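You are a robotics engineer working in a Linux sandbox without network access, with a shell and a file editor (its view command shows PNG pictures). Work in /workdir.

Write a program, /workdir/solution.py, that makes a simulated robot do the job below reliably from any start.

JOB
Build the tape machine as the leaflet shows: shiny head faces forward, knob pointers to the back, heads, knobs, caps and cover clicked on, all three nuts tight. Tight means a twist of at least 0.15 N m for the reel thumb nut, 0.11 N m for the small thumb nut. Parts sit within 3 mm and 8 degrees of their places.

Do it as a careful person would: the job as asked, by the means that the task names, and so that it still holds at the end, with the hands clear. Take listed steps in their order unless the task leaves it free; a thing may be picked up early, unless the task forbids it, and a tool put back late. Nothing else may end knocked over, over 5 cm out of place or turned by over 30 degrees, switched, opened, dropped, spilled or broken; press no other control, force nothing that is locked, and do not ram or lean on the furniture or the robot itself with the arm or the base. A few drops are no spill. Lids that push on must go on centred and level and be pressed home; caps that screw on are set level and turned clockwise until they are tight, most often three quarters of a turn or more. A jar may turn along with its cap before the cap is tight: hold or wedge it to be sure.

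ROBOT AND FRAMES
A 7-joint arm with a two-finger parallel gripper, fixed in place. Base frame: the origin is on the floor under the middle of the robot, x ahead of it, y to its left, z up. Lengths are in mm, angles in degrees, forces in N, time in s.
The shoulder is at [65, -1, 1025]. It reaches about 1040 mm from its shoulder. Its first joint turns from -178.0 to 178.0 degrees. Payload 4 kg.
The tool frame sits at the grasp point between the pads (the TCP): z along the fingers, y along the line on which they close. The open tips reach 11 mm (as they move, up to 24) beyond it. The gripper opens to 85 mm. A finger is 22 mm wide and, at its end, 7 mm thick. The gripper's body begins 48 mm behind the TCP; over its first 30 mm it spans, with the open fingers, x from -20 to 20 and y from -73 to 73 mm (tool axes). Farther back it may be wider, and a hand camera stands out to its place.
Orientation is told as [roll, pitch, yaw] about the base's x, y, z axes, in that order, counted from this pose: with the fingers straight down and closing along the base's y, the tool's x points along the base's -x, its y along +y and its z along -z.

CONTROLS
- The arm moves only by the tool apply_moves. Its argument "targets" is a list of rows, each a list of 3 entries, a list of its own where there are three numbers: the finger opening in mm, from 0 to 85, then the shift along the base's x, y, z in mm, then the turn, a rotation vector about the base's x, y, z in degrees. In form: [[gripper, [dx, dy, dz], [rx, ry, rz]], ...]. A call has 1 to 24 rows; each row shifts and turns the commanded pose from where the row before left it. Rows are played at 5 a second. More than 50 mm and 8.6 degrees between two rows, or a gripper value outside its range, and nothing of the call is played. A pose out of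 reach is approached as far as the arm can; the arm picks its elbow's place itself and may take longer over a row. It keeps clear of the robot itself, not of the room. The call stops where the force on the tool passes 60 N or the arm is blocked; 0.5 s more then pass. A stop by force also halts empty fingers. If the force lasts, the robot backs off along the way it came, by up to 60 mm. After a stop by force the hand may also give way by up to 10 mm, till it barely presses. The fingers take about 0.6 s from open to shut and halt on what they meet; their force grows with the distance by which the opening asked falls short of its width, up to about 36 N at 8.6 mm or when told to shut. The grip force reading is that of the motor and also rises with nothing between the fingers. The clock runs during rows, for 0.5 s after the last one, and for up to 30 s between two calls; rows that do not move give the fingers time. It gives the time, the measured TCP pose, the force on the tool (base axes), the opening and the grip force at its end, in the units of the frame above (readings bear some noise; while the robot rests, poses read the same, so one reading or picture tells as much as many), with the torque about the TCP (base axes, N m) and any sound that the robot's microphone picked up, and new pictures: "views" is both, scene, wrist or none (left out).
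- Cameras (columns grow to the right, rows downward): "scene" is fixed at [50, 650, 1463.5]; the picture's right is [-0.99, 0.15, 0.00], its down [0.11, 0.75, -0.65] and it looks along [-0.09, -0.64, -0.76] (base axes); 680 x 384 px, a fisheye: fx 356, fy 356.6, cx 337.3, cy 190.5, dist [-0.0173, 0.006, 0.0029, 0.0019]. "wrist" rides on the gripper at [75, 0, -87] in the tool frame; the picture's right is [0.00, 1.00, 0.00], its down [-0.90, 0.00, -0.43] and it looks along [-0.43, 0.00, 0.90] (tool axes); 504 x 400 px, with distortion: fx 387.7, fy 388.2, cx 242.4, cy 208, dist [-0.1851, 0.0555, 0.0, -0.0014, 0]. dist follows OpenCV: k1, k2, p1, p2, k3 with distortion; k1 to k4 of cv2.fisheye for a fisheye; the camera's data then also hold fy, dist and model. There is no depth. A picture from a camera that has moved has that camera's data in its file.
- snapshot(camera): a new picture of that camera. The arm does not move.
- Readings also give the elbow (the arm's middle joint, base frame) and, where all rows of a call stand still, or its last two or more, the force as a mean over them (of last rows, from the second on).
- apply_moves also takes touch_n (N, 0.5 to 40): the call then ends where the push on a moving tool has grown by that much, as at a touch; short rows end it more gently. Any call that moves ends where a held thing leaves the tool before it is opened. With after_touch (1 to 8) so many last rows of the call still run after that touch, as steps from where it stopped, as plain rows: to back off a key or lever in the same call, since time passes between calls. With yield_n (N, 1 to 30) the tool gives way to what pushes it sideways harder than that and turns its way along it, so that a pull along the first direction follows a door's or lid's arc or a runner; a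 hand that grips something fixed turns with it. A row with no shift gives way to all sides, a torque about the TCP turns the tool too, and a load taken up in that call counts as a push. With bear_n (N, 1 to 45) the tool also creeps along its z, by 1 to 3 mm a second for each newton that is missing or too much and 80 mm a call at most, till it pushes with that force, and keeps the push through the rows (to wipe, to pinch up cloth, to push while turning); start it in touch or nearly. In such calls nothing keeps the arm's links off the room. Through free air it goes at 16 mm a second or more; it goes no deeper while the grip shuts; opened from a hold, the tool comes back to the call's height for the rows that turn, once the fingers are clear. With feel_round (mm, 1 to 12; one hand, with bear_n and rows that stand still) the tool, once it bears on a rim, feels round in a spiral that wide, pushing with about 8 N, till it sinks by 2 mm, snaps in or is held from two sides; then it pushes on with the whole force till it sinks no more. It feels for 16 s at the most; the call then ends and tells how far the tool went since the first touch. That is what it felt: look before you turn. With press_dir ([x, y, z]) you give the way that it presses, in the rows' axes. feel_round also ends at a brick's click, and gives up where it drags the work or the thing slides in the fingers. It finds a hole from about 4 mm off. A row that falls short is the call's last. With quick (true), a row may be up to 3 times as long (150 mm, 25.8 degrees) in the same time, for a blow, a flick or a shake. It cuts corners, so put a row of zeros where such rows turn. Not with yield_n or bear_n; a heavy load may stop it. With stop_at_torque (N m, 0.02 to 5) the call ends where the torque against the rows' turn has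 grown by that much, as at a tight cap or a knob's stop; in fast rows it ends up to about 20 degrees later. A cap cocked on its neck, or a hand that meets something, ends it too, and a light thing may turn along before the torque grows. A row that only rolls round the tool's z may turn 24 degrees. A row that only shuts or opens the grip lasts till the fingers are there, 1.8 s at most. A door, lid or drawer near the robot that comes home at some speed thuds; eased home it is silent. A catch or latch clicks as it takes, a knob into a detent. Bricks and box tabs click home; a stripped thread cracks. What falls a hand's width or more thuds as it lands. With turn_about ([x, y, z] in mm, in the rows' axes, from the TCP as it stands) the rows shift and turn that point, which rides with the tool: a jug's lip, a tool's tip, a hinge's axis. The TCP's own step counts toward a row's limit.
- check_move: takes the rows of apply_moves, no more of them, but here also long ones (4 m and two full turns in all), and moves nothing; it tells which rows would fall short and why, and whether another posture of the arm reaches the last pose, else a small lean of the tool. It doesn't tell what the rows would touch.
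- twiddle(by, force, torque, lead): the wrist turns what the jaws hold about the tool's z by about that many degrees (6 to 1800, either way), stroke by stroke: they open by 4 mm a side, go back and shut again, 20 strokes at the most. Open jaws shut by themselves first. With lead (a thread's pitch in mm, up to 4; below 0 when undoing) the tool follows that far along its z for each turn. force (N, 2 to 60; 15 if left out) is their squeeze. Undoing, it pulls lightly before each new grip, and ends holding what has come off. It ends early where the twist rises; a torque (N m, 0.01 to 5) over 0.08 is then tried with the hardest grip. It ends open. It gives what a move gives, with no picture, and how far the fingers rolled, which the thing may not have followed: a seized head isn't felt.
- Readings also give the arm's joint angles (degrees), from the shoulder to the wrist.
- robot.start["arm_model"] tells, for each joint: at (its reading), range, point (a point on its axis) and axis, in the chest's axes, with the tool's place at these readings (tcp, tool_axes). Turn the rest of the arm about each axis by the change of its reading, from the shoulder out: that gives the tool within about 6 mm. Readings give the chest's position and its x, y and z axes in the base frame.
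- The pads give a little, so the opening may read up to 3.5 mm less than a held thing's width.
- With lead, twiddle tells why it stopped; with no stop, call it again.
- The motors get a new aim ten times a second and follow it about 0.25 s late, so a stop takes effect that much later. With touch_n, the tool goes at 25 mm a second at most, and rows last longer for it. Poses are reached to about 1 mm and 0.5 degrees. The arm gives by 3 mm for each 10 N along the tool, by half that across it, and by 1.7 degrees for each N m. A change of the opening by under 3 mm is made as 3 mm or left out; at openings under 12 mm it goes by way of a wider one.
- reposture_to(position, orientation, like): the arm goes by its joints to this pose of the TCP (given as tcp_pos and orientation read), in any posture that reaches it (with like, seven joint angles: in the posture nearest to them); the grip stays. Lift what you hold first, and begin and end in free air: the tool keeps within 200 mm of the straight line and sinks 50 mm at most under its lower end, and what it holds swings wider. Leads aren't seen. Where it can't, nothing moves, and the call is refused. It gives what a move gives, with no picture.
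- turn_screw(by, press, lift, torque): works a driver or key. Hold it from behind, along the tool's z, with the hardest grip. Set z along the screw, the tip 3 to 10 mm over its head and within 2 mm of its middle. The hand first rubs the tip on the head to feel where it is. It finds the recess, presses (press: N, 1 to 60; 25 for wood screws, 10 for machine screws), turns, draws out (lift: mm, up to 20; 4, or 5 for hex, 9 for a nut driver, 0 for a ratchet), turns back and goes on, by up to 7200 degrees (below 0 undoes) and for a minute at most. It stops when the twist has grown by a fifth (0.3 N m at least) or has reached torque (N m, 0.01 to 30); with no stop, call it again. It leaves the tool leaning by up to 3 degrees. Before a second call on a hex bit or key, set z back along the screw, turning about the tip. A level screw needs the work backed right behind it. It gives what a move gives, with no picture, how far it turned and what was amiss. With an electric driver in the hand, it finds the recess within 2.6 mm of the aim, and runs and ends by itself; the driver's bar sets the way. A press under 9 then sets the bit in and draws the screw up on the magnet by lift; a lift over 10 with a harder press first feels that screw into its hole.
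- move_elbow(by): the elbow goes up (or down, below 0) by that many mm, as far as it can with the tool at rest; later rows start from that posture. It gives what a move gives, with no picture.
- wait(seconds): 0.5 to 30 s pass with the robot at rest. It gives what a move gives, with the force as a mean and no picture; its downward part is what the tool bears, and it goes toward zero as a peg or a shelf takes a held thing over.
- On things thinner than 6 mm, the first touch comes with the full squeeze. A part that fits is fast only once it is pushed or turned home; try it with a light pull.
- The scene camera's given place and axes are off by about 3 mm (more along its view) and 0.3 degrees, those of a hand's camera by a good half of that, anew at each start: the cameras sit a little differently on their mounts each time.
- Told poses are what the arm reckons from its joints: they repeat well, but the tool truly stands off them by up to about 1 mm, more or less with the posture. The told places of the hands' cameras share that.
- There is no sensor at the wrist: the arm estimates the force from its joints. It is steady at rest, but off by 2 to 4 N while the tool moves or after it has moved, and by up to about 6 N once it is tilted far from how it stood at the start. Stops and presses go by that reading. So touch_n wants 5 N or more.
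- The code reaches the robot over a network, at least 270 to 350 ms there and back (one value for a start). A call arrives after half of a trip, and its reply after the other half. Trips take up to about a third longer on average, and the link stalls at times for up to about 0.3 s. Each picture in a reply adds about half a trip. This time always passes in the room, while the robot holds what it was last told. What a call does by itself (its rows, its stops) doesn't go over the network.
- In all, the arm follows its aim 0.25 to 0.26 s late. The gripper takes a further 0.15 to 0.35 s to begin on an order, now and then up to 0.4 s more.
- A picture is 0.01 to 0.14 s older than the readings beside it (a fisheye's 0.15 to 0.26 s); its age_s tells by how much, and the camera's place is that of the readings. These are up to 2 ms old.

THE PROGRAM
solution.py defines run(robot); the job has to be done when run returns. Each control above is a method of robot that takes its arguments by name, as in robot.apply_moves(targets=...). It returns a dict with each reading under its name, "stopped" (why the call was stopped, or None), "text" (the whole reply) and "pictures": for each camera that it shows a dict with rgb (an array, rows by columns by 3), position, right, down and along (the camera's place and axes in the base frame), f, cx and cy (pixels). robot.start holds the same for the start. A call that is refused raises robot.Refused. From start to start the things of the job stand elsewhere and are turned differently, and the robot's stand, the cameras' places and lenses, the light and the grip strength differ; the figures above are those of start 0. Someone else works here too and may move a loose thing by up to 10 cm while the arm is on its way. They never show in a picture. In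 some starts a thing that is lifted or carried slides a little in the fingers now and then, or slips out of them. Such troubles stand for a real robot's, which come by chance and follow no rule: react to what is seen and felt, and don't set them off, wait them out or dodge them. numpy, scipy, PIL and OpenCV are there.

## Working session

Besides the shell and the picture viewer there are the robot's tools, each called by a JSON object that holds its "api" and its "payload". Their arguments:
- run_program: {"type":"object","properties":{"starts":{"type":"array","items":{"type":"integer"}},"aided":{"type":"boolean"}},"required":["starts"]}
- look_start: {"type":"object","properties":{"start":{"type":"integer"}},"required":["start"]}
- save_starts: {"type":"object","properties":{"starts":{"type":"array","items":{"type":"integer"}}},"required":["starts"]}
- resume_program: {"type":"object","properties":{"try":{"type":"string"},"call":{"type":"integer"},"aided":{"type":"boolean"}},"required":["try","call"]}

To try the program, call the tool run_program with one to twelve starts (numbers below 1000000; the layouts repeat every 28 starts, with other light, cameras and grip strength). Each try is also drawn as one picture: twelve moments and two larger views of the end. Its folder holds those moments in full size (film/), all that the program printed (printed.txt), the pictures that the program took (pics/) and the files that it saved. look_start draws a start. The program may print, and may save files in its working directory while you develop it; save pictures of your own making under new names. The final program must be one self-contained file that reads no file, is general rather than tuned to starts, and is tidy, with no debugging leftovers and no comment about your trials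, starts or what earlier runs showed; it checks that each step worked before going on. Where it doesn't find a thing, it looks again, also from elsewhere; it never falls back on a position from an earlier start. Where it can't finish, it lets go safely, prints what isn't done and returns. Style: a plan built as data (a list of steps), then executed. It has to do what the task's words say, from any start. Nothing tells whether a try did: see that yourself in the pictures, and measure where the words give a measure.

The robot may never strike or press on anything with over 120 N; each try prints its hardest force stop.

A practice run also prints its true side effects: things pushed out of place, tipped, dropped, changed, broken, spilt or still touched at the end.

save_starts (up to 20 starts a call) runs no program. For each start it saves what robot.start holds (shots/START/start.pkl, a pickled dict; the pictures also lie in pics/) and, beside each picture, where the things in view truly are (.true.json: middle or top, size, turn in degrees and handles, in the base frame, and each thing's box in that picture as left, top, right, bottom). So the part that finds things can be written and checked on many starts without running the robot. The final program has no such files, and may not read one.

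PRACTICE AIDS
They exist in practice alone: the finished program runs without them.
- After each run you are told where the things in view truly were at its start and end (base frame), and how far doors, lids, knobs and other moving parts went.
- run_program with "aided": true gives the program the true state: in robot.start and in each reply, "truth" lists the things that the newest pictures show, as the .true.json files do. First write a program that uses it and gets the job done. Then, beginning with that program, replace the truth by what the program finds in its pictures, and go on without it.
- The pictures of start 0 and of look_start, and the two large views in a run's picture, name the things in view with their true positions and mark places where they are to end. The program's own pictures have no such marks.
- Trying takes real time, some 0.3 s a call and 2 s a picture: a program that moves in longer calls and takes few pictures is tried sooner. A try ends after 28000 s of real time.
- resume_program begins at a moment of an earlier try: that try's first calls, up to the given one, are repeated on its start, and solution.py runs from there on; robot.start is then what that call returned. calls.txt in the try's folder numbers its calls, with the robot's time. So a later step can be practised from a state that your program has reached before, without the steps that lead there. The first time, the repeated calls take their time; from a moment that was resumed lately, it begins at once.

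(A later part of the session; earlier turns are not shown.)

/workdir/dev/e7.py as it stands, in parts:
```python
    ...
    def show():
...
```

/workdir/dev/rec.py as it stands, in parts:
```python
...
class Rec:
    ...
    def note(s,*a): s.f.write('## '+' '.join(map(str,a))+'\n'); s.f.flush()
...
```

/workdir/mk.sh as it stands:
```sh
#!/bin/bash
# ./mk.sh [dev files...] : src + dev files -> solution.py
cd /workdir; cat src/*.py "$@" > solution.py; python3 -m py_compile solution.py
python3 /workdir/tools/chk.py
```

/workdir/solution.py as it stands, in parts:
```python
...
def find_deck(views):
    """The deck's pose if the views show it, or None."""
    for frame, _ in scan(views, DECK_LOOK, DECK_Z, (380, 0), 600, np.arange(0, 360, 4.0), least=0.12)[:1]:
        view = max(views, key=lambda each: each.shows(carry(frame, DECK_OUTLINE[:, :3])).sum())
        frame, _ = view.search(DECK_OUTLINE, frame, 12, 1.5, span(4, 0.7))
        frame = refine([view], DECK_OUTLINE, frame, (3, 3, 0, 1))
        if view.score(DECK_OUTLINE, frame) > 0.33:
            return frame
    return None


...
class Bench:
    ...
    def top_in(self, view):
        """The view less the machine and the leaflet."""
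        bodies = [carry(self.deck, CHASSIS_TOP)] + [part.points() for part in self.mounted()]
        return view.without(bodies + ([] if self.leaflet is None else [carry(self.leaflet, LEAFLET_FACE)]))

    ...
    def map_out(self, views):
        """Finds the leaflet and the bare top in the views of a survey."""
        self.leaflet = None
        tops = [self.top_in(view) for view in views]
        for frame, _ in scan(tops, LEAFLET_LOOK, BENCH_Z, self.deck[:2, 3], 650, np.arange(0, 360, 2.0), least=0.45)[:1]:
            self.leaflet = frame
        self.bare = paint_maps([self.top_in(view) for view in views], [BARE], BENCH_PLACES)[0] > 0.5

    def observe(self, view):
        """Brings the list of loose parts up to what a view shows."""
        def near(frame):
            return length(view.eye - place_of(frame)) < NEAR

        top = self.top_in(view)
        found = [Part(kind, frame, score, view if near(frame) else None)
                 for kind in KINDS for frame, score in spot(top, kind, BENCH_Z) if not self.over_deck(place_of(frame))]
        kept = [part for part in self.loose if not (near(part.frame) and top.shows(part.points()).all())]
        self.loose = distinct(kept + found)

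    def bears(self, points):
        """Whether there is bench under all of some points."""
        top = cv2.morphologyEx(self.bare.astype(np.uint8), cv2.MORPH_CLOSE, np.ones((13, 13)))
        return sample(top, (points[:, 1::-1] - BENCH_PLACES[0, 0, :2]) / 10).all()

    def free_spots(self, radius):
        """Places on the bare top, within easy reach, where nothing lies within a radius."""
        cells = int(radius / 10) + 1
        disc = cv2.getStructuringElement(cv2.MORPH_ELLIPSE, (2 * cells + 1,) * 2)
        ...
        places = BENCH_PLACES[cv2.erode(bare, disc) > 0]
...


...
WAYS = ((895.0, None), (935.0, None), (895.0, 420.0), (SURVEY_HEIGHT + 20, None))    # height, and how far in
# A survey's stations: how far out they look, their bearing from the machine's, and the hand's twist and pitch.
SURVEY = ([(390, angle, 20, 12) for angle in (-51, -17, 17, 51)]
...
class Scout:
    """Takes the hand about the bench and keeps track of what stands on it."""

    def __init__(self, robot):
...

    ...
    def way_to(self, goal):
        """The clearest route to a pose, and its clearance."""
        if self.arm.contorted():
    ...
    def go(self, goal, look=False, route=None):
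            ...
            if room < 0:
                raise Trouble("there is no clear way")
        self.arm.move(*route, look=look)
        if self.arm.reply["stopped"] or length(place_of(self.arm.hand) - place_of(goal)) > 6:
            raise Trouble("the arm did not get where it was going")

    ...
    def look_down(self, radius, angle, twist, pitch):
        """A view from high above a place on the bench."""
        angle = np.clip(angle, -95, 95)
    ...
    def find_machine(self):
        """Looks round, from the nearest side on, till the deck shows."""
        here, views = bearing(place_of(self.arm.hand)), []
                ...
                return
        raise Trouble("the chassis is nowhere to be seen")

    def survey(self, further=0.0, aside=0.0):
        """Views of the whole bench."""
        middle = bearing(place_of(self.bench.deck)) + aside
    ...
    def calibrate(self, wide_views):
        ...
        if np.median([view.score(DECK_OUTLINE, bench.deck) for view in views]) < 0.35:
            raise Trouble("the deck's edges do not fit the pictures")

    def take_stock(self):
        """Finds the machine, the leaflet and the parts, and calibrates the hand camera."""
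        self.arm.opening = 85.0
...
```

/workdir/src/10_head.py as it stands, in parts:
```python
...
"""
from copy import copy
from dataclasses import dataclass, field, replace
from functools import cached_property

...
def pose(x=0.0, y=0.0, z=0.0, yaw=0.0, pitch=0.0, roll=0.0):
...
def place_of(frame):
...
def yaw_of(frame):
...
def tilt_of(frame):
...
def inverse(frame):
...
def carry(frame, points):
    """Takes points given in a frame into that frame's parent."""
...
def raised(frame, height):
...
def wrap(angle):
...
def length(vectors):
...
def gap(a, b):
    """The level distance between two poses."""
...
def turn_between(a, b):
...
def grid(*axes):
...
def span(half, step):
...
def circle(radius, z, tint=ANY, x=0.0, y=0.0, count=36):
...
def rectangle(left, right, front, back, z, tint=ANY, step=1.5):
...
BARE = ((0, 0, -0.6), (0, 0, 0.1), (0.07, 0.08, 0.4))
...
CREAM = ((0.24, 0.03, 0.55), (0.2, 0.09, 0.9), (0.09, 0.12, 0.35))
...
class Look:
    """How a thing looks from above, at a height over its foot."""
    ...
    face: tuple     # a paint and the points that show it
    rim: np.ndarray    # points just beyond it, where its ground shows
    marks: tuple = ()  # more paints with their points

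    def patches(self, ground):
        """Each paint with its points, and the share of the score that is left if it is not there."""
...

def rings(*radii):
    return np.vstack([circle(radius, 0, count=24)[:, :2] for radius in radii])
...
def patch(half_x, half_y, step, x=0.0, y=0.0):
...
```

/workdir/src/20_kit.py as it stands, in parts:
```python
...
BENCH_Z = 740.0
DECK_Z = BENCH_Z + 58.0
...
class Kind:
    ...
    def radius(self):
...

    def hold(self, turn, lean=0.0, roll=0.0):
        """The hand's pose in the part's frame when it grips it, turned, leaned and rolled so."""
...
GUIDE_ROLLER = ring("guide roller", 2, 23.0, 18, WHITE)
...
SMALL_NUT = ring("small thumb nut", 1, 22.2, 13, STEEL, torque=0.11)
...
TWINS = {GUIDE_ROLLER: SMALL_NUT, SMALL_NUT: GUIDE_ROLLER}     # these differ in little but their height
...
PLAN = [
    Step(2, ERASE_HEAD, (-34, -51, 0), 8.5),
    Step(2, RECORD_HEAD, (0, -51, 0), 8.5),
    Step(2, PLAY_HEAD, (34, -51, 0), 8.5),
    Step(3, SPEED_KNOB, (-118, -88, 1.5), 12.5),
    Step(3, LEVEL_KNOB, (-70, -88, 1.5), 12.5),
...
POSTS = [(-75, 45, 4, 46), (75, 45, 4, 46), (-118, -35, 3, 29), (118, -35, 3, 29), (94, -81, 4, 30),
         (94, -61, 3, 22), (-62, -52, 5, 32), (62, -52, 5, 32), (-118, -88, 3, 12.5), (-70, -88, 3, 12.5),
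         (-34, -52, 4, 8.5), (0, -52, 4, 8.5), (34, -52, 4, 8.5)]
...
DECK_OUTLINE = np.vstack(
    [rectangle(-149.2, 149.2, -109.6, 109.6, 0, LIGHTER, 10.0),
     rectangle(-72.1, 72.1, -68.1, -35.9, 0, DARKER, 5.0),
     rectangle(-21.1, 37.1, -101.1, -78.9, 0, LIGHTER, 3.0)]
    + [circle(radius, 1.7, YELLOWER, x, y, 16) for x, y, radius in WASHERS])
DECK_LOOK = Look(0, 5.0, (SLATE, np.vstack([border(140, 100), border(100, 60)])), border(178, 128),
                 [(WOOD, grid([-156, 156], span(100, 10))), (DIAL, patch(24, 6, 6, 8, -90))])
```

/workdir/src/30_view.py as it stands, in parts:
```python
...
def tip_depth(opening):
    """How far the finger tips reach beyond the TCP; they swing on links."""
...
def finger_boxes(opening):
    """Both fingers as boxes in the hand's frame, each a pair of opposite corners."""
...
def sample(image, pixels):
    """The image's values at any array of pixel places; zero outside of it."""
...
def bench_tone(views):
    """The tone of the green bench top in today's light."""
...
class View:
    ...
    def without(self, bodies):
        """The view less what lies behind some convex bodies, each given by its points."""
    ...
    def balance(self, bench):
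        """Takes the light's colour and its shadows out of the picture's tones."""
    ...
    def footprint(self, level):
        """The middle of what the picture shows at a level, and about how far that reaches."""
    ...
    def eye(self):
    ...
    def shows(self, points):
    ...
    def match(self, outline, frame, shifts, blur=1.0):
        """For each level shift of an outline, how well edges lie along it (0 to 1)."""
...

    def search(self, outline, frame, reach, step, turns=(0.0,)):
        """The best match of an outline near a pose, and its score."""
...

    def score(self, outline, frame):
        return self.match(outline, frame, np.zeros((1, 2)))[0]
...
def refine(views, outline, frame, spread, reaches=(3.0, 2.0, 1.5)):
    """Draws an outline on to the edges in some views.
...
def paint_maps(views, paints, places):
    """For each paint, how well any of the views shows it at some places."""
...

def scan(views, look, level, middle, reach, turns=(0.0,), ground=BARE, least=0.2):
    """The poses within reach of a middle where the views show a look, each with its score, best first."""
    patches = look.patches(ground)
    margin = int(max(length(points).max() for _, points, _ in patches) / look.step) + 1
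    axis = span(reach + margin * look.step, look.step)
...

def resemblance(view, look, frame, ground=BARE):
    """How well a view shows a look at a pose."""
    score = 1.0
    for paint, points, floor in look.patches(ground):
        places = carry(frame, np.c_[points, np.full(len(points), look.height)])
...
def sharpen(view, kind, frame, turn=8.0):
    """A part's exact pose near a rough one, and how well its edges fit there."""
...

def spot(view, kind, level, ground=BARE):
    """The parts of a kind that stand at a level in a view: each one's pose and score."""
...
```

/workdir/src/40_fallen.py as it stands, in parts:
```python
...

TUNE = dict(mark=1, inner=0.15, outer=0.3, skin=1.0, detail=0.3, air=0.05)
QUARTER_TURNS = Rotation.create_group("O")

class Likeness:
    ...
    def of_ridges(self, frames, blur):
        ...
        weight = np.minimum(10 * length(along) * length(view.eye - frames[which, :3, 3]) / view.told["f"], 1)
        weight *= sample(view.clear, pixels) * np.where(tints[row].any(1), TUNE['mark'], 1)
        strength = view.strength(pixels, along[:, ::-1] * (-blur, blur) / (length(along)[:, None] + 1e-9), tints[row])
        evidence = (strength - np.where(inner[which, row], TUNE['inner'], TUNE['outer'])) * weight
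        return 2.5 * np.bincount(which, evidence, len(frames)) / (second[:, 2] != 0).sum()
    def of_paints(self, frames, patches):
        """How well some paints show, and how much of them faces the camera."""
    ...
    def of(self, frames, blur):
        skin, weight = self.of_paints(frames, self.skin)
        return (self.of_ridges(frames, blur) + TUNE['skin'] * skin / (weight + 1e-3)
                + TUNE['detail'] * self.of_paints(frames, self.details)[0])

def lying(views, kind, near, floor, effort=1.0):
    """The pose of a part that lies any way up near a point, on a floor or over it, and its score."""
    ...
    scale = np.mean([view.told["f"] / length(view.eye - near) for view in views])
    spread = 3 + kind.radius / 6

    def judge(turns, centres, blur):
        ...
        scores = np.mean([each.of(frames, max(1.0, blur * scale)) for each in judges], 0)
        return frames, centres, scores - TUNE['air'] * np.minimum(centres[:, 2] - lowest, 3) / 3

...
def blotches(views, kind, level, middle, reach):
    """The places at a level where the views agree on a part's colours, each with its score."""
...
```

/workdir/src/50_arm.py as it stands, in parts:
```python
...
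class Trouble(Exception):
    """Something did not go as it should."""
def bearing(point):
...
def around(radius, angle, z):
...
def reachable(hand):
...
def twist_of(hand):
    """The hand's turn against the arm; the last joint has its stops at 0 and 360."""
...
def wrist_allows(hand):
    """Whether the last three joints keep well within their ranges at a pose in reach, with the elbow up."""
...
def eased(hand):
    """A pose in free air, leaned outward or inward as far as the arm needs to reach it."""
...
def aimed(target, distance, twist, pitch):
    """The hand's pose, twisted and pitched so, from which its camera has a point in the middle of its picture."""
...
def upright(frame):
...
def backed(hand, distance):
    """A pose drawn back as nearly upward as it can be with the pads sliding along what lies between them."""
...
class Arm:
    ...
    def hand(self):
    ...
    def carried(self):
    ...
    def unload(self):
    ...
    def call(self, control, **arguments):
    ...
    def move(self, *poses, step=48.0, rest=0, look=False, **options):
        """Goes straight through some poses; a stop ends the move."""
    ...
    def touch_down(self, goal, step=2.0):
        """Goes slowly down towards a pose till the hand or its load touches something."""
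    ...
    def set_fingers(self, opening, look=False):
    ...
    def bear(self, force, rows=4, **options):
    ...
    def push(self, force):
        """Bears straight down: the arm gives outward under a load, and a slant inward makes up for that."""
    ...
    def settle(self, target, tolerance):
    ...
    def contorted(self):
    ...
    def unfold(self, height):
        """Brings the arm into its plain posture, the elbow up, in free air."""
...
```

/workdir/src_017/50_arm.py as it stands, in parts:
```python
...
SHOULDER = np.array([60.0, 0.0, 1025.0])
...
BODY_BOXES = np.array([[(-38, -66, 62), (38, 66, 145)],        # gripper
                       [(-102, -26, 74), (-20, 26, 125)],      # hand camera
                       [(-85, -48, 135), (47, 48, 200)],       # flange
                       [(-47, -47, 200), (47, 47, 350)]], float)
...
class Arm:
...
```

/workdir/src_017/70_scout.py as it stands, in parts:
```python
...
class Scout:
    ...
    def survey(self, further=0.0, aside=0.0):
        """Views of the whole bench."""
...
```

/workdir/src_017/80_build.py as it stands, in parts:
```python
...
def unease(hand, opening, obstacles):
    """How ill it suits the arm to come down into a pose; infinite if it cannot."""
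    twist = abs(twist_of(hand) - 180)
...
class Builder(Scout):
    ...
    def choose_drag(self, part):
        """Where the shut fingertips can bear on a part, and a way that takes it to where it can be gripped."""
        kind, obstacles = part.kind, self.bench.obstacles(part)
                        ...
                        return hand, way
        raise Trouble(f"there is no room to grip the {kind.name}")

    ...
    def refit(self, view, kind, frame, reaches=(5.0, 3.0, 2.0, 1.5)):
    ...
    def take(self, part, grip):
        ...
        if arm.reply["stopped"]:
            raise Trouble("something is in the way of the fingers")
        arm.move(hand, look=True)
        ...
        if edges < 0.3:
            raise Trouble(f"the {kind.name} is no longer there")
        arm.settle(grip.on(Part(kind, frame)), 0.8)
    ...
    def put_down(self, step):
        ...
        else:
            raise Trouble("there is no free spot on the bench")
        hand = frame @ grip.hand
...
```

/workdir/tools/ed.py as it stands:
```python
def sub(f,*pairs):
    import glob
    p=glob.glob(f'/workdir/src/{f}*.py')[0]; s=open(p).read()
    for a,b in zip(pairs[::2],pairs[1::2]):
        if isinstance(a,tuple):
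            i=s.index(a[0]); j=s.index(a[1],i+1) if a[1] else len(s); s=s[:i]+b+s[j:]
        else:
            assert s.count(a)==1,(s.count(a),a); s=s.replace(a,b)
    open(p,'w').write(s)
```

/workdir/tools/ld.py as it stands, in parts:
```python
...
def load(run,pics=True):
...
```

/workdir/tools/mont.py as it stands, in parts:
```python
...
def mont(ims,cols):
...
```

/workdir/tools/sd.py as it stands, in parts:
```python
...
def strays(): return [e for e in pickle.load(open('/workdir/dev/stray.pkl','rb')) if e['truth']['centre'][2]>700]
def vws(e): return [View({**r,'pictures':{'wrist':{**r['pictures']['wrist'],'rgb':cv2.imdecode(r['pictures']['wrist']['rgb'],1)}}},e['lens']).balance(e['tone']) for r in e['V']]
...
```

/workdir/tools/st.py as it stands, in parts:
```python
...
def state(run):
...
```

```bash
cd /workdir && python3 - <<'E'
exec(open('/workdir/tools/ed.py').read())
sub('10',('    def patches(self, ground):','def rings'),'''    def patches(self, apart=True):
        """Each paint with its points, and the share of the score that is left if it is not there."""
        return [(*self.face, 0.0)] + [(BARE, self.rim, 0.05)] * apart + [(*mark, 0.3) for mark in self.marks]


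''','just beyond it, where its ground shows','just beyond it, where the bench shows if it stands apart')
sub('30','turns=(0.0,), ground=BARE, least=0.2','turns=(0.0,), least=0.2','    patches = look.patches(ground)\n','    patches = look.patches()\n',
'def resemblance(view, look, frame, ground=BARE):','def resemblance(view, look, frame, apart=True):','in look.patches(ground):','in look.patches(apart):',
('def spot(view',None),'''def spot(view, kind):
    """The parts of a kind that stand on the bench in a view: each one's pose and score."""
    look, oblong = kind.look, kind.symmetry == 180
    rough = scan([view], replace(look, marks=()) if kind.symmetry else look, BENCH_Z, *view.footprint(BENCH_Z),
                 np.arange(0, 180, 5.0) if oblong else (0.0,))
    for frame, _ in rough[:kind.count + 3]:
        frame, edges = sharpen(view, kind, frame, 8 if oblong else 180)
        paint = resemblance(view, look, frame)
        if edges > 0.42 and paint > 0.15:
            yield frame, np.sqrt(paint) * edges ** 2
''')
s=open('/workdir/src/40_fallen.py').read()
s=s.replace("TUNE = dict(mark=1, inner=0.15, outer=0.3, skin=1.0, detail=0.3, air=0.05)\n","").replace(" * np.where(tints[row].any(1), TUNE['mark'], 1)","").replace("TUNE['inner'], TUNE['outer']","0.15, 0.3")
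s=s.replace("""        return (self.of_ridges(frames, blur) + TUNE['skin'] * skin / (weight + 1e-3)
                + TUNE['detail'] * self.of_paints(frames, self.details)[0])""","""        return self.of_ridges(frames, blur) + skin / (weight + 1e-3) + 0.3 * self.of_paints(frames, self.details)[0]""").replace("TUNE['air']","0.05")
open('/workdir/src/40_fallen.py','w').write('\n\n'+s.lstrip('\n'))
E
cat > src/60_bench.py <<'E'


# ---------------------------------------------------------------- what stands on the bench

LEAFLET_HALF, LEAFLET_DEPTH, LEAFLET_HEIGHT = 212.0, 193.0, 266.0
LEAFLET_LEAN = 135.0     # how far its top lies behind its foot, which is its frame's x axis
LEAFLET_FACE, LEAFLET_PROP = (
    np.array([(x, foot + (LEAFLET_LEAN - foot) * share, LEAFLET_HEIGHT * share)
              for x, share in grid(span(LEAFLET_HALF, 13.25), np.linspace(0, 1, 22))]) for foot in (0, LEAFLET_DEPTH))
LEAFLET_LOOK = Look(0, 5.0, (CREAM, patch(205, 0, 5, y=6)), patch(210, 5, 10, y=-15),
                    [(CREAM, grid([-203, -198, 198, 203], [5, 10])), (BARE, grid([-225, -220, 220, 225], [0, 10]))])

CHASSIS_TOP = rectangle(-162, 162, -112, 112, 2, step=5.0)[:, :3]
CHASSIS_POINTS = np.vstack(
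    [CHASSIS_TOP - (0, 0, depth) for depth in (0, 17, 34, 52)]
    + [circle(radius, z, x=x, y=y, count=6)[:, :3] for x, y, radius, height in POSTS
       for z in np.arange(height, 0, -10)])
BENCH_PLACES = grid(span(800, 10), span(800, 10), [BENCH_Z]).reshape(161, 161, 3)
NEAR = 330.0     # from this distance on, a view tells like parts apart


@dataclass(eq=False)
class Part:
    kind: Kind
    frame: np.ndarray
    score: float = 1.0
    view: View = None        # the last view that showed it from close by
    certain: bool = False    # whether its kind is beyond doubt

    @property
    def centre(self):
        return carry(self.frame, self.kind.centre)

    def points(self):
        return carry(self.frame, self.kind.body)

    def covers(self, point, margin=0.0):
        local = np.abs(carry(inverse(self.frame), point)[:2])
        if self.kind.flats:
            return (local < np.array(self.kind.size[:2]) / 2 + margin).all()
        return length(local) < self.kind.radius + margin

    def contains(self, point, margin):
        return self.covers(point, margin) and abs(point[2] - self.centre[2]) < self.kind.height / 2 + margin

    def overlaps(self, other):
        return any(a.covers(place_of(b.frame), 0.3 * b.kind.size[1]) for a, b in ((self, other), (other, self)))

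    def verify(self, view):
        """Whether a view from close by shows the part about where it should be; if so, its pose is put right."""
        kind = self.kind
        frame, edges = sharpen(view, kind, self.frame, 180 if kind.symmetry == 360 else 8)
        if edges < 0.3 or resemblance(view, kind.look, frame, apart=False) < 0.1:
            return False
        self.frame, self.view = frame, view
        self.score = np.sqrt(resemblance(view, kind.look, frame)) * edges ** 2
        return True


def distinct(parts):
    kept = []
    for part in sorted(parts, key=lambda each: (each.certain, each.view is not None, each.score), reverse=True):
        if not any(part.overlaps(other) for other in kept):
            kept.append(part)
    return kept


def find_deck(views):
    """The deck's pose if the views show it, or None."""
    for frame, _ in scan(views, DECK_LOOK, DECK_Z, (380, 0), 600, np.arange(0, 360, 4.0), least=0.12)[:1]:
        view = max(views, key=lambda each: each.shows(carry(frame, DECK_OUTLINE[:, :3])).sum())
        frame, _ = view.search(DECK_OUTLINE, frame, 12, 1.5, span(4, 0.7))
        frame = refine([view], DECK_OUTLINE, frame, (3, 3, 0, 1))
        if view.score(DECK_OUTLINE, frame) > 0.33:
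            return frame
    return None


@dataclass
class Bench:
    deck: np.ndarray = None
    leaflet: np.ndarray = None
    bare: np.ndarray = None      # for each of BENCH_PLACES, whether the top was seen there
    loose: list = field(default_factory=list)
    built: list = field(default_factory=list)

    def seat(self, step):
        return self.deck @ pose(*step.seat)

    def mounted(self):
        return [Part(step.kind, self.seat(step)) for step in self.built]

    def over_deck(self, points):
        return (np.abs((points - place_of(self.deck)) @ self.deck[:3, :2]) < (162, 112)).all(-1)

    def floor(self, points):
        return np.where(self.over_deck(points), DECK_Z, BENCH_Z)

    def hides(self, point, eye):
        """Whether the chassis stands between a point and a camera."""
        share = (DECK_Z + 5 - point[2]) / (eye[2] - point[2])
        return share > 0 and self.over_deck(point + share * (eye - point))

    def top_in(self, view):
        """The view less the machine and the leaflet."""
        bodies = [carry(self.deck, CHASSIS_TOP)] + [part.points() for part in self.mounted()]
        return view.without(bodies + ([] if self.leaflet is None else [carry(self.leaflet, LEAFLET_FACE)]))

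    def map_out(self, views):
        """Finds the leaflet and the bare top in the views of a survey."""
        self.leaflet = None
        tops = [self.top_in(view) for view in views]
        found = scan(tops, LEAFLET_LOOK, BENCH_Z, self.deck[:2, 3], 650, np.arange(0, 360, 2.0), least=0.45)
        self.leaflet = found[0][0] if found else None
        self.bare = paint_maps([self.top_in(view) for view in views], [BARE], BENCH_PLACES)[0] > 0.5

    def observe(self, view, but=()):
        """Brings the list of loose parts up to what a view shows; no new ones are noted of some kinds."""
        def near(frame):
            return length(view.eye - place_of(frame)) < NEAR

        top = self.top_in(view)
        kept = [part for part in self.loose
                if not (near(part.frame) and top.shows(part.points()).all()) or part.verify(top)]
        kinds = dict.fromkeys(step.kind for step in PLAN if step not in self.built and step.kind not in but)
        found = [Part(kind, frame, score, top if near(frame) else None)
                 for kind in kinds for frame, score in spot(top, kind) if not self.over_deck(place_of(frame))]
        self.loose = distinct(kept + found)

    def candidates(self, kind):
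        """The loose parts that may be of a kind, the likeliest first."""
        parts = [part for part in self.loose if part.kind is kind or (part.kind is TWINS.get(kind) and not part.certain)]
        return sorted(parts, key=lambda part: (part.kind is kind, part.certain, part.score), reverse=True)

    def suspects(self, views, kind, last, reach):
        """Where views show a kind's colours and no known part stands, the likeliest place first."""
        tops, lift = [self.top_in(view) for view in views], min(kind.height, kind.size[1]) / 2 + 2
        levels = [(tops, BENCH_Z + lift)] + [(views, DECK_Z + lift + rise) for rise in (0, 12, 24, 36)]
        found = [(place, score) for some, level in levels for place, score in blotches(some, kind, level, last, reach)
                 if self.over_deck(place) == (level > DECK_Z)]
        peaks = []
        for place, score in sorted(found, key=lambda each: -each[1]):
            if all(length(place[:2] - other[:2]) > 6 + kind.radius for other, _ in peaks):
                peaks.append((place, score))
        known = self.loose + self.mounted()
        return [place for place, _ in sorted(peaks, key=lambda each: -each[1] / (120 + length(each[0] - last)))
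                if not any(part.contains(place, 2) for part in known)]

    def bears(self, points):
        """Whether there is bench under all of some points."""
        top = cv2.morphologyEx(self.bare.astype(np.uint8), cv2.MORPH_CLOSE, np.ones((13, 13)))
        return sample(top, (points[:, 1::-1] - BENCH_PLACES[0, 0, :2]) / 10).all()

    def free_spots(self, radius):
        """Places on the bare top, within easy reach, where nothing lies within a radius."""
        cells = int(radius / 10) + 1
        reach = cv2.getStructuringElement(cv2.MORPH_ELLIPSE, (2 * cells + 1,) * 2)
        bare = cv2.morphologyEx(self.bare.astype(np.uint8), cv2.MORPH_CLOSE, np.ones((3, 3)))
        places = BENCH_PLACES[cv2.erode(bare, reach) > 0]
        out = length(places[:, :2] - SHOULDER[:2])
        places = places[(out > 340) & (out < 660) & (places[:, 0] > SHOULDER[0]) & ~self.over_deck(places)]
        return places[KDTree(Room(self).points[:, :2]).query(places[:, :2])[0] > radius]


def corners_of(boxes):
    return np.where(grid(*[(0, 1)] * 3)[:, None], boxes[:, 1], boxes[:, 0]).reshape(-1, 3)


class Room:
    """What the hand has to keep clear of: all that stands on the bench, but for one part."""

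    def __init__(self, bench, but=None):
        self.floor = bench.floor
        clouds = [part.points() for part in bench.loose + bench.mounted() if part is not but]
        if bench.leaflet is not None:
            clouds += [carry(bench.leaflet, LEAFLET_FACE), carry(bench.leaflet, LEAFLET_PROP)]
        self.points = np.vstack(clouds + [carry(bench.deck, CHASSIS_POINTS)])

    def headroom(self, hand, boxes):
        """How high some boxes in the hand's frame are over the bench or the deck."""
        corners = carry(hand, corners_of(boxes))
        return (corners[:, 2] - self.floor(corners)).min()

    def clearance(self, hand, opening, load=None):
        """The least distance of the hand and its load from anything; below 0 where they collide."""
        boxes = [BODY_BOXES, finger_boxes(opening)]
        if load:
            boxes.append([(load.points().min(0), load.points().max(0))])
        boxes = np.vstack(boxes)
        headroom = min(30.0, self.headroom(hand, BODY_BOXES) - 8)
        points = carry(inverse(hand), self.points[length(self.points[:, :2] - hand[:2, 3]) < 380])
        points = points[(np.abs(points[:, :2]) < 130).all(1) & (points[:, 2] > -75)]
        if not len(points):
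            return headroom
        beyond = np.maximum(boxes[:, None, 0] - points, points - boxes[:, None, 1])
        distances = length(np.maximum(beyond, 0)) + np.minimum(beyond.max(-1), 0)
        return min(headroom, (distances.min(1) - 4.0 * (np.arange(len(boxes)) < len(BODY_BOXES))).min())

    def unease(self, hand, opening):
        """How ill it suits the arm to come down into a pose; infinite if it cannot."""
        twist, lean = abs(twist_of(hand) - 180), tilt_of(hand)
        if not (twist <= 160 and reachable(hand) and reachable(raised(hand, 60))
                and (lean < 20 or wrist_allows(hand)) and self.headroom(hand, finger_boxes(opening)) > 0.5):
            return np.inf
        room = 10.0
        for distance in (0, 12, 30, 60):
            room = min(room, self.clearance(backed(hand, distance), opening))
            if room < 1.5:
                return np.inf
        return max(0, twist - 60) / 25 + lean / 8 - room
E
cat > tools/bl.py <<'E'
exec(open('/workdir/tools/sd.py').read())
import time
D=strays()
def trial(j):
    e=D[j]; t=e['truth']; k=BY[t['name']]; c=np.array(t['centre']); V=vws(e)
    if sum(v.shows(c[None]).all() for v in V)<2: return None
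    B=Bench(deck=e['deck']); st=pickle.load(open(f"/workdir/runs/{e['run']}/state.pkl",'rb')); B.leaflet=st['leaflet']
    O={(o['name'],tuple(o['centre'])) for o in e['others'] if o['name'] in BY and length(np.array(o['centre'])-c)>3}
    B.loose=[Part(BY[n],pose(p[0],p[1],p[2]-BY[n].height/2,[o for o in e['others'] if tuple(o['centre'])==p][0]['yaw'])) for n,p in O]
    last=e['left'].copy(); last[2]=B.floor(last); t0=time.process_time()
    S=B.suspects(V,k,last,200); t0=time.process_time()-t0
    d=[length(s-c) for s in S]; r=int(np.argmin(d)) if d else -1
    sc=[]
    if FIT:
        for s in S[:4]:
            f,x=lying(V,k,s,B.floor(s)); sc.append((round(x,2),round(length(carry(f,k.centre)-c),1)))
    return j,k.name,t['tilt'],c[2],r,len(S),(S[r]-c).round() if d else None,round(t0,1),sc
if __name__=='__main__':
    from multiprocessing import Pool
    cv2.setNumThreads(0); FIT=len(sys.argv)>1
    with Pool(2) as P: o=[x for x in P.map(trial,range(len(D)),1) if x]
    pickle.dump(o,open('/tmp/bl.pkl','wb'))
    for x in o:
        if x[4]!=0 or length(x[6])>5+BY[x[1]].radius/5 or FIT: print(*x)
    print(len(o),np.mean([x[7] for x in o]))
E
mv src/70_scout.py src/80_build.py /tmp/; python3 tools/bl.py
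```

```text
0 erase head 0 750.0 3 49 [-7. -4.  2.] 0.1 []
2 level knob 180 749.0 0 2 [-4.  7.  2.] 0.1 []
5 erase head 32 812.0 0 40 [-2.  0. 10.] 0.1 []
6 record head 0 808.0 0 7 [ 0. -0. 14.] 0.1 []
9 guide roller 137 812.0 0 31 [ 1. -2.  9.] 0.1 []
10 guide roller 90 809.0 1 35 [ 0. -0. 12.] 0.1 []
11 rubber pinch roller 0 749.0 8 27 [10. -2.  2.] 0.1 []
13 reel platter 0 805.0 0 13 [ 3.  2. 12.] 0.1 []
14 reel platter 0 805.0 0 13 [ 6.  7. 12.] 0.1 []
15 full reel 9 816.0 0 2 [ 19. -12.   8.] 0.1 []
16 empty reel 31 834.0 0 4 [ 18. -14.  14.] 0.1 []
18 reel thumb nut 147 831.0 1 5 [-32. -99. -12.] 0.1 []
22 rubber pinch roller 90 755.0 0 4 [-10.  -2.  -4.] 0.1 []
26 reel thumb nut 90 753.0 0 6 [ 0. -7. -4.] 0.1 []
28 erase head 90 749.0 0 66 [-5. -7.  2.] 0.1 []
29 record head 90 807.0 0 2 [-5. -9.  2.] 0.1 []
30 playback head 30 811.0 0 8 [-3.  1. 10.] 0.1 []
33 guide roller 0 807.0 0 44 [-3.  3. 14.] 0.1 []
34 guide roller 0 809.0 0 30 [-4.  2. 12.] 0.1 []
35 rubber pinch roller 180 807.0 5 41 [-9. -9.  2.] 0.1 []
39 empty reel 33 835.0 0 3 [ 48. -39. -23.] 0.1 []
40 reel thumb nut 177 827.0 2 7 [-83.  -1. -20.] 0.1 []
41 reel thumb nut 33 854.0 2 9 [  4. -29. -46.] 0.1 []
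42 erase head 90 749.0 0 10 [2. 7. 2.] 0.1 []
48 rubber pinch roller 180 749.0 0 10 [ 8. -6.  2.] 0.0 []
50 erase head 90 807.0 0 40 [ 3.  4. 14.] 0.1 []
55 guide roller 180 807.0 0 29 [-3. -7.  2.] 0.1 []
56 rubber pinch roller 0 807.0 0 27 [  8. -10.   2.] 0.1 []
58 reel platter 2 804.0 0 7 [ 7.  5. 13.] 0.1 []
59 full reel 6 816.0 0 2 [-22.   4.   8.] 0.1 []
60 empty reel 5 827.0 0 4 [-24. -35. -15.] 0.1 []
61 reel thumb nut 90 811.0 0 5 [ 0. -2.  8.] 0.1 []
64 record head 90 807.0 0 3 [3. 7. 2.] 0.0 []
70 erase head 90 807.0 1 57 [ 2. -9.  2.] 0.1 []
71 record head 90 807.0 0 3 [ 4.  1. 14.] 0.0 []
77 rubber pinch roller 0 809.0 0 29 [11. -9. 12.] 0.1 []
79 roller cap 180 804.0 0 8 [-0.  0. 14.] 0.0 []
81 reel platter 179 804.0 0 12 [12.  0.  1.] 0.1 []
82 full reel 7 816.0 0 1 [26.  3. -4.] 0.1 []
83 empty reel 37 837.0 0 3 [-15.  14.  11.] 0.1 []
86 0.08139534883720927
```

```bash
cd /workdir && python3 - <<'E'
exec(open('/workdir/tools/ed.py').read())
sub('40','spread = 3 + kind.radius / 6','spread = 4 + kind.radius / 4')
s=open('tools/bl.py').read()
s=s.replace("S[:4]","S[:8]").replace("lying(V,k,s,B.floor(s))","lying(V,k,s,B.floor(s),.4)").replace("if x[4]!=0 or length(x[6])>5+BY[x[1]].radius/5 or FIT: print(*x)","""if not FIT:
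            if x[4]!=0 or length(x[6])>5+BY[x[1]].radius/5: print(*x)
            continue
        good=[(s,i) for i,(s,d) in enumerate(x[8]) if d<4+BY[x[1]].radius/4]; bad=[(s,d) for s,d in x[8] if d>=4+BY[x[1]].radius/4]
        g,b=max(good or [(-9,0)]),max(bad or [(-9,0)])
        if g[0]<b[0]+.4 or b[0]>.5 or g[0]<.7: print(*x[:4],'true',g,'false',b,'!!!'*(g[0]<b[0]))""")
open('tools/bl.py','w').write(s)
E
time python3 tools/bl.py f
```

```text
Traceback (most recent call last):
  File "/workdir/tools/bl.py", line 29, in <module>
    if g[0]<b[0]+.4 or b[0]>.5 or g[0]<.7: print(*x[:4],'true',g,'false',b,'!!!'*(g[0]<b[0]))
                                                                           ~~~~~^^~~~~~~~~~~
TypeError: can't multiply sequence by non-int of type 'numpy.bool'

real	2m44.840s
user	4m45.566s
sys	0m4.059s
```

```bash
cd /workdir && sed -i "s/'!!!'\*(g\[0\]<b\[0\])/'!!!'*int(g[0]<b[0])/" tools/bl.py && python3 - <<'E'
exec(open('/workdir/tools/sd.py').read())
for x in pickle.load(open('/tmp/bl.pkl','rb')):
    good=[(s,i) for i,(s,d) in enumerate(x[8]) if d<4+BY[x[1]].radius/4]; bad=[(s,d) for s,d in x[8] if d>=4+BY[x[1]].radius/4]
    g,b=max(good or [(-9,0)]),max(bad or [(-9,0)])
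    if g[0]<b[0]+.4 or b[0]>.55 or g[0]<.7: print(*x[:4],'true',*g,'false',*b,'!!!'*int(g[0]<b[0]))
E
```

```text
0 erase head 0 750.0 true 1.35 3 false 0.58 176.5 
4 guide roller 90 751.0 true 1.19 0 false 0.72 48.0 
9 guide roller 137 812.0 true 1.69 0 false 0.72 252.5 
10 guide roller 90 809.0 true 1.13 1 false 0.58 145.3 
12 roller cap 75 829.0 true 0.83 0 false 0.74 10.3 
14 reel platter 0 805.0 true 1.7 0 false 1.67 150.1 
18 reel thumb nut 147 831.0 true -9 0 false 0.47 121.5 !!!
20 level knob 90 751.0 true 0.41 0 false -9 0 
26 reel thumb nut 90 753.0 true 0.69 0 false 0.06 163.4 
33 guide roller 0 807.0 true 1.74 0 false 0.7 138.9 
34 guide roller 0 809.0 true 1.35 0 false 1.46 130.9 !!!
37 reel platter 59 824.0 true -9 0 false 0.5 187.1 !!!
39 empty reel 33 835.0 true -9 0 false 0.41 25.3 !!!
40 reel thumb nut 177 827.0 true -9 0 false 0.32 196.0 !!!
41 reel thumb nut 33 854.0 true -9 0 false 0.49 110.8 !!!
45 level knob 90 751.0 true 0.47 0 false -9 0 
49 small thumb nut 180 746.0 true 1.81 0 false 1.17 94.4 
50 erase head 90 807.0 true 0.7 2 false 0.78 6.7 !!!
54 level knob 90 809.0 true 0.61 0 false -9 0 
58 reel platter 2 804.0 true 1.61 0 false 0.93 183.3 
67 level knob 90 751.0 true 0.33 0 false -9 0 
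70 erase head 90 807.0 true 0.83 1 false 0.44 100.8 
76 guide roller 0 807.0 true 1.76 0 false 1.11 118.4 
80 reel platter 0 805.0 true 1.62 0 false 0.61 98.1 
81 reel platter 179 804.0 true 1.38 0 false 1.09 207.3 
```

```bash
cd /workdir && python3 - <<'E'
exec(open('/workdir/tools/bl.py').read().split("def trial")[0])
ims=[]
for j in (18,37,39,40,41):
    e=D[j]; t=e['truth']; k=BY[t['name']]; c=np.array(t['centre']); V=vws(e); B=Bench(deck=e['deck'])
    last=e['left'].copy(); last[2]=B.floor(last)
    S=B.suspects(V,k,last,200); print(j,k.name,[(s-c).round().tolist() for s in S[:4]])
    print('   others near',{(o['name'],tuple((np.array(o['centre'])-c).tolist()),o['tilt']) for o in e['others'] if length(np.array(o['centre'])-c)<70 and o['name'] in BY})
    for s in S[:2]:
        for ef in(.4,1): f,x=lying(V,k,s,B.floor(s),ef); print('   ',ef,round(x,2),round(length(carry(f,k.centre)-c),1),round(tilt_of(f)),t['tilt'])
    ims+=[cut(v,c,70,200)[0] for v in V]
cv2.imwrite('v/a.png',mont(ims,6))
E
```

```text
18 reel thumb nut [[-2.0, -0.0, -12.0], [-116.0, -9.0, 12.0], [-137.0, -6.0, 0.0], [-32.0, -99.0, -12.0]]
   others near {('empty reel', (-22.0, -11.0, -15.0), 7), ('reel platter', (38.0, -20.0, -25.0), 6)}
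    0.4 1.64 0.7 147 147
    1 1.67 0.7 149 147
    0.4 0.79 114.6 4 147
    1 0.8 114.6 4 147
37 reel platter [[2.0, -2.0, -7.0], [143.0, 88.0, -77.0], [-79.0, 4.0, -19.0], [-82.0, -56.0, 5.0]]
   others near set()
    0.4 0.37 16.3 12 59
    1 0.41 15.4 14 59
    0.4 0.93 187.7 2 59
    1 0.93 187.6 2 59
39 empty reel [[48.0, -39.0, -23.0], [-87.0, 114.0, -23.0], [-123.0, -111.0, -81.0]]
   others near {('guide roller', (-44.0, -28.0, -26.0), 0), ('level knob', (-14.0, 23.0, -28.0), 0)}
    0.4 0.41 25.3 8 33
    1 1.1 1.4 33 33
    0.4 0.29 124.4 69 33
    1 0.33 101.6 43 33
40 reel thumb nut [[-2.0, 2.0, -8.0], [118.0, -124.0, -78.0], [-101.0, -163.0, -20.0], [-80.0, -154.0, 16.0]]
   others near {('reel platter', (-27.0, -13.0, -24.0), 0), ('full reel', (-5.0, -40.0, -7.0), 3)}
    0.4 1.37 2.4 169 177
    1 1.38 3.1 11 177
    0.4 1.48 187.3 167 177
    1 1.75 187.7 10 177
41 reel thumb nut [[-2.0, -2.0, -10.0], [-86.0, 43.0, -34.0], [-50.0, 181.0, -22.0], [4.0, -29.0, -46.0]]
   others near {('empty reel', (-20.0, -4.0, -19.0), 33), ('level knob', (-34.0, 19.0, -47.0), 0)}
    0.4 0.9 1.8 159 33
    1 1.3 1.4 34 33
    0.4 0.33 108.8 135 33
    1 0.39 107.1 70 33
```

View /workdir/v/a.png

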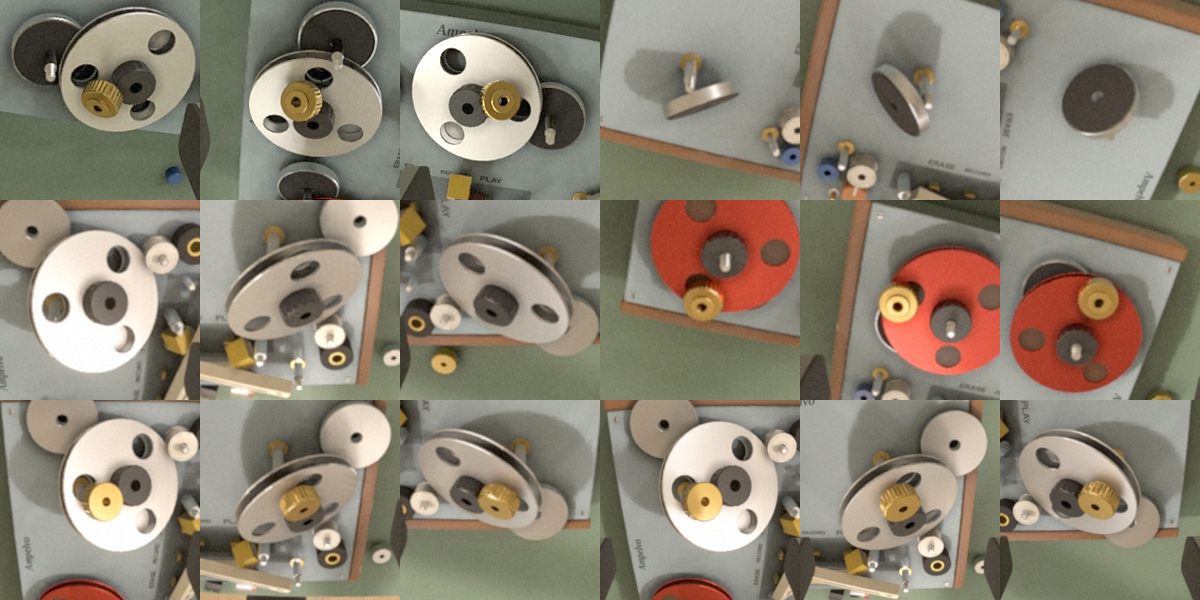

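```bash
cd /workdir && python3 - <<'E'
exec(open('/workdir/tools/ed.py').read())
sub('60',
'''    view: View = None        # the last view that showed it from close by
    certain: bool = False    # whether its kind is beyond doubt
''','''    close: bool = False      # whether it has been seen from close by
    certain: bool = False    # whether it has been told from its twin
''',
('    def contains(self','    def overlaps'),'''    def contains(self, point):
        kind, (x, y, z) = self.kind, carry(inverse(self.frame), point)
        in_hub = kind.hub and np.hypot(x, y) < kind.hub[0] / 2
        return self.covers(point) and 0 < z < (kind.height if in_hub else kind.look.height)

''',
'self.frame, self.view = frame, view','self.frame, self.close = frame, True',
'each.view is not None','each.close',
'''    bare: np.ndarray = None      # for each of BENCH_PLACES, whether the top was seen there
''','''    bare: np.ndarray = None      # for each of BENCH_PLACES, whether the top was seen there
    top: np.ndarray = None       # the same with the gaps closed that things on it leave
''',
'''        self.bare = paint_maps([self.top_in(view) for view in views], [BARE], BENCH_PLACES)[0] > 0.5
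''','''        bare = np.uint8(paint_maps([self.top_in(view) for view in views], [BARE], BENCH_PLACES)[0] > 0.5)
        self.bare, self.top = (cv2.morphologyEx(bare, cv2.MORPH_CLOSE, np.ones((size, size))) for size in (3, 13))
''',
('    def observe(self','        def near'),'''    def observe(self, view):
        """Brings the list of loose parts up to what a view shows."""
''',
' and step.kind not in but','',
'top if near(frame) else None','near(frame)',
('    def suspects','def corners_of'),'''    def suspects(self, views, kind, last, reach):
        """Where views show a kind's colours within reach of its last place, the likeliest place first."""
        tops, lift = [self.top_in(view) for view in views], min(kind.height, kind.size[1]) / 2 + 2
        found = [(place, score) for place, score in blotches(tops, kind, BENCH_Z + lift, last, reach)
                 if not self.over_deck(place) and self.bears(place[None])]
        found += [(place, score) for rise in (0, 12, 24, 36)
                  for place, score in blotches(views, kind, DECK_Z + lift + rise, last, reach) if self.over_deck(place)]
        peaks = []
        for place, score in sorted(found, key=lambda each: -each[1]):
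            if all(length(place[:2] - other[:2]) > 6 + kind.radius for other, _ in peaks):
                peaks.append((place, score))
        return [place for place, _ in sorted(peaks, key=lambda each: -each[1] / (120 + length(each[0] - last)))]

    def bears(self, points):
        """Whether there is bench under all of some points."""
        return sample(self.top, (points[:, 1::-1] - BENCH_PLACES[0, 0, :2]) / 10).all()

    def free_spots(self, radius):
        """Places on the bare top, within easy reach, where nothing lies within a radius."""
        cells = int(radius / 10) + 1
        reach = cv2.getStructuringElement(cv2.MORPH_ELLIPSE, (2 * cells + 1,) * 2)
        places = BENCH_PLACES[cv2.erode(self.bare, reach) > 0]
        out = length(places[:, :2] - SHOULDER[:2])
        places = places[(out > 340) & (out < 660) & (places[:, 0] > SHOULDER[0]) & ~self.over_deck(places)]
        return places[KDTree(Room(self).points[:, :2]).query(places[:, :2])[0] > radius]


''')
sub('30',('    def search(self','    def score'),'''    def best_match(self, outline, frame, shifts, turns, blur=1.0):
        """The best match of an outline among some shifts and turns of a pose, and its score."""
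        scores = np.array([self.match(outline, frame @ pose(yaw=turn), shifts, blur) for turn in turns])
        turn, shift = np.unravel_index(scores.argmax(), scores.shape)
        return pose(*shifts[shift]) @ frame @ pose(yaw=turns[turn]), scores.max()

    def search(self, outline, frame, reach, step, turns):
        blur = max(1.0, 0.7 * step * self.told["f"] / length(self.eye - place_of(frame)))
        return self.best_match(outline, frame, grid(span(reach, step), span(reach, step)), turns, blur)

''',
'def spot(view, kind):','''def refit(views, kind, frame, reaches=(5.0, 3.0, 2.0, 1.5)):
    """Draws a part's pose on to its edges in some views from close by, and tells how well they then fit."""
    frame = refine(views, kind.outline, frame, (2, 2, 0, 5 * bool(kind.symmetry)), reaches)
    return frame, np.mean([view.score(kind.edges(frame, view.eye), frame) for view in views])


def gauge(view, kind, frame):
    """The pose of a part between the fingers, near a supposed one, and how well its edges fit there."""
    outline = kind.edges(frame, view.eye)
    shifts = grid(span(9, 0.4), span(1.2, 0.4)) @ view.hand[:2, :2].T
    free = bool(kind.symmetry) and not kind.flats
    frame, _ = view.best_match(outline, frame, shifts, span(24 * free, 3))
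    frame = refine([view], outline, frame, (1, 1, 0, 3 * bool(kind.symmetry)), (2.0, 1.5))
    return frame, view.score(outline, frame)


def which_twin(high, low, frame):
    """Tells a guide roller from the small nut in views from two heights; gives the kind and its pose."""
    (roller, as_roller), (nut, as_nut) = (refit([high, low], kind, sharpen(high, kind, frame)[0])
                                          for kind in (GUIDE_ROLLER, SMALL_NUT))
    return (GUIDE_ROLLER, roller) if as_roller > as_nut + 0.04 else (SMALL_NUT, nut)


def spot(view, kind):''')
sub('20','''    def hold(self''','''    def misturn(self, frame, seat):
        """By how much the part, in a pose, is turned wrongly for a seat."""
        if not self.symmetry:
            return 0.0
        return abs(wrap((yaw_of(frame) - yaw_of(seat)) * 360 / self.symmetry)) * self.symmetry / 360

    def hold(self''')
E
cat > src/70_scout.py <<'E'


# ---------------------------------------------------------------- getting about and looking

SURVEY_HEIGHT, TRAVEL_HEIGHT = 1075.0, 895.0
# The ways across the bench: their height, and how far in they swing.
WAYS = ((TRAVEL_HEIGHT, None), (TRAVEL_HEIGHT + 40, None), (TRAVEL_HEIGHT, 420.0), (SURVEY_HEIGHT + 20, None))
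# A survey's stations: how far out they look, their bearing from the machine's, and the hand's twist and pitch.
SURVEY = ([(390, angle, 20, 12) for angle in (-51, -17, 17, 51)]
          + [(690, angle, 180, 33) for angle in (52, 26, 0, -26, -52)])
# The views that the camera is calibrated with: twist, pitch, distance and the point on the deck.
DECK_VIEWS = ((120, 0, 260, (-50, -30)), (50, 0, 300, (0, -20)), (90, 15, 240, (40, -40)),
              (180, -10, 280, (0, -20)), (250, 0, 200, (10, -60)), (310, 0, 300, (0, -20)))
UPRIGHT = 7.0    # a part that seems to lean less than this is taken to stand


class Scout:
    """Takes the hand about the bench and keeps track of what stands on it."""

    def __init__(self, robot):
        self.arm = Arm(robot)
        self.bench = Bench()
        self.tone = None
        self.chance = np.random.default_rng(0)    # so that no search is made twice from the same places
        self.mirages = []                         # where the fingers found nothing of what seemed to lie there

    def way_to(self, goal):
        """The clearest route to a pose, and its clearance."""
        arm = self.arm
        if arm.contorted():
            arm.unfold(SURVEY_HEIGHT + 25)
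        room, ways = Room(self.bench), []
        for height, inner in WAYS:
            route = arm.route(goal, height, inner)
            ways.append((route, min(room.clearance(hand, arm.opening, arm.load) for hand in route)))
            if ways[-1][1] > 12:
                break
        return max(ways, key=lambda way: way[1])

    def go(self, goal, look=False, route=None):
        if route is None:
            route, clearance = self.way_to(goal)
            if clearance < 0:
                raise Trouble("there is no clear way")
        self.arm.move(*route, look=look)
        hand = self.arm.hand
        if self.arm.reply["stopped"] or length(place_of(hand) - place_of(goal)) > 6:
            raise Trouble("the arm did not get where it was going")

    def back_off(self):
        """Draws the hand up out of what stands round it."""
        hand = self.arm.hand
        if hand[2, 3] < TRAVEL_HEIGHT:
            self.arm.move(backed(hand, min(40, TRAVEL_HEIGHT - hand[2, 3])), step=10)
            self.arm.move(eased(raised(self.arm.hand, max(0, TRAVEL_HEIGHT - self.arm.hand[2, 3]))))

    def view(self):
        view = self.arm.view()
        view = view.without([carry(view.hand, self.arm.load.points())] if self.arm.load else [])
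        return view.balance(bench_tone([view]) if self.tone is None else self.tone)

    def look(self, goal, route=None):
        self.go(goal, True, route)
        return self.view()

    def look_from_any(self, goals):
        """A view from the first of some poses that there is a clear way to, as a list; empty if there is none."""
        for goal in goals:
            route, clearance = self.way_to(goal)
            if clearance > 10:
                return [self.look(goal, route)]
        return []

    def look_down(self, radius, angle, twist, pitch):
        """A view from high above a place on the bench."""
        goal = aimed(around(radius, np.clip(angle, -95, 95), BENCH_Z), 455, twist, pitch)
        self.arm.move(*self.arm.route(goal, SURVEY_HEIGHT), look=True)
        return self.view()

    def look_over(self, point, distance):
        """Looks at a point from above, and notes the parts that show."""
        for view in self.look_from_any(aimed(point, distance, twist, 12) for twist in (180, 120, 240)):
            self.bench.observe(view)

    def look_round(self, point, distance, pitch):
        """Views of a point from all the sides that the hand can get to."""
        twists = np.array([65, 140, 220, 295]) + self.chance.uniform(-20, 20)
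        return [view for twist in (twists if twist_of(self.arm.hand) < 180 else twists[::-1])
                for view in self.look_from_any(aimed(point, distance + more, twist, pitch) for more in (0, 50, 110))]

    def survey(self, scatter=0.0):
        """Views of the whole bench."""
        further, aside = scatter * self.chance.uniform(-1, 1, 2) * (60, 13)
        middle = bearing(place_of(self.bench.deck)) + aside
        return [self.look_down(radius + further, middle + angle, *turn) for radius, angle, *turn in SURVEY]

    def find_machine(self):
        """Looks round, from the nearest side on, till the deck shows."""
        here, views = bearing(place_of(self.arm.hand)), []
        angles = sorted(span(60, 30), key=lambda angle: abs(angle - 0.7 * here))
        for radius, twist, pitch in ((470, 20, 3), (640, 180, 30)):
            for angle in angles:
                views.append(self.look_down(radius, angle, twist, pitch))
                deck = find_deck(views[-3:])
                if deck is not None:
                    self.bench.deck = deck
                    return
        raise Trouble("the chassis is nowhere to be seen")

    def calibrate(self, wide_views):
        bench = self.bench
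        edges = carry(bench.deck, DECK_OUTLINE[:, :3])
        views = [max(wide_views, key=lambda view: view.shows(edges).sum())]
        for twist, pitch, distance, point in DECK_VIEWS:
            views += self.look_from_any([aimed(carry(bench.deck, (*point, 0)), distance, twist, pitch)])
        bench.deck = calibrate(views, bench.deck, self.arm.lens)
        if np.median([view.score(DECK_OUTLINE, bench.deck) for view in views]) < 0.35:
            raise Trouble("the deck's edges do not fit the pictures")

    def take_stock(self):
        """Finds the machine, the leaflet and the parts, and calibrates the hand camera."""
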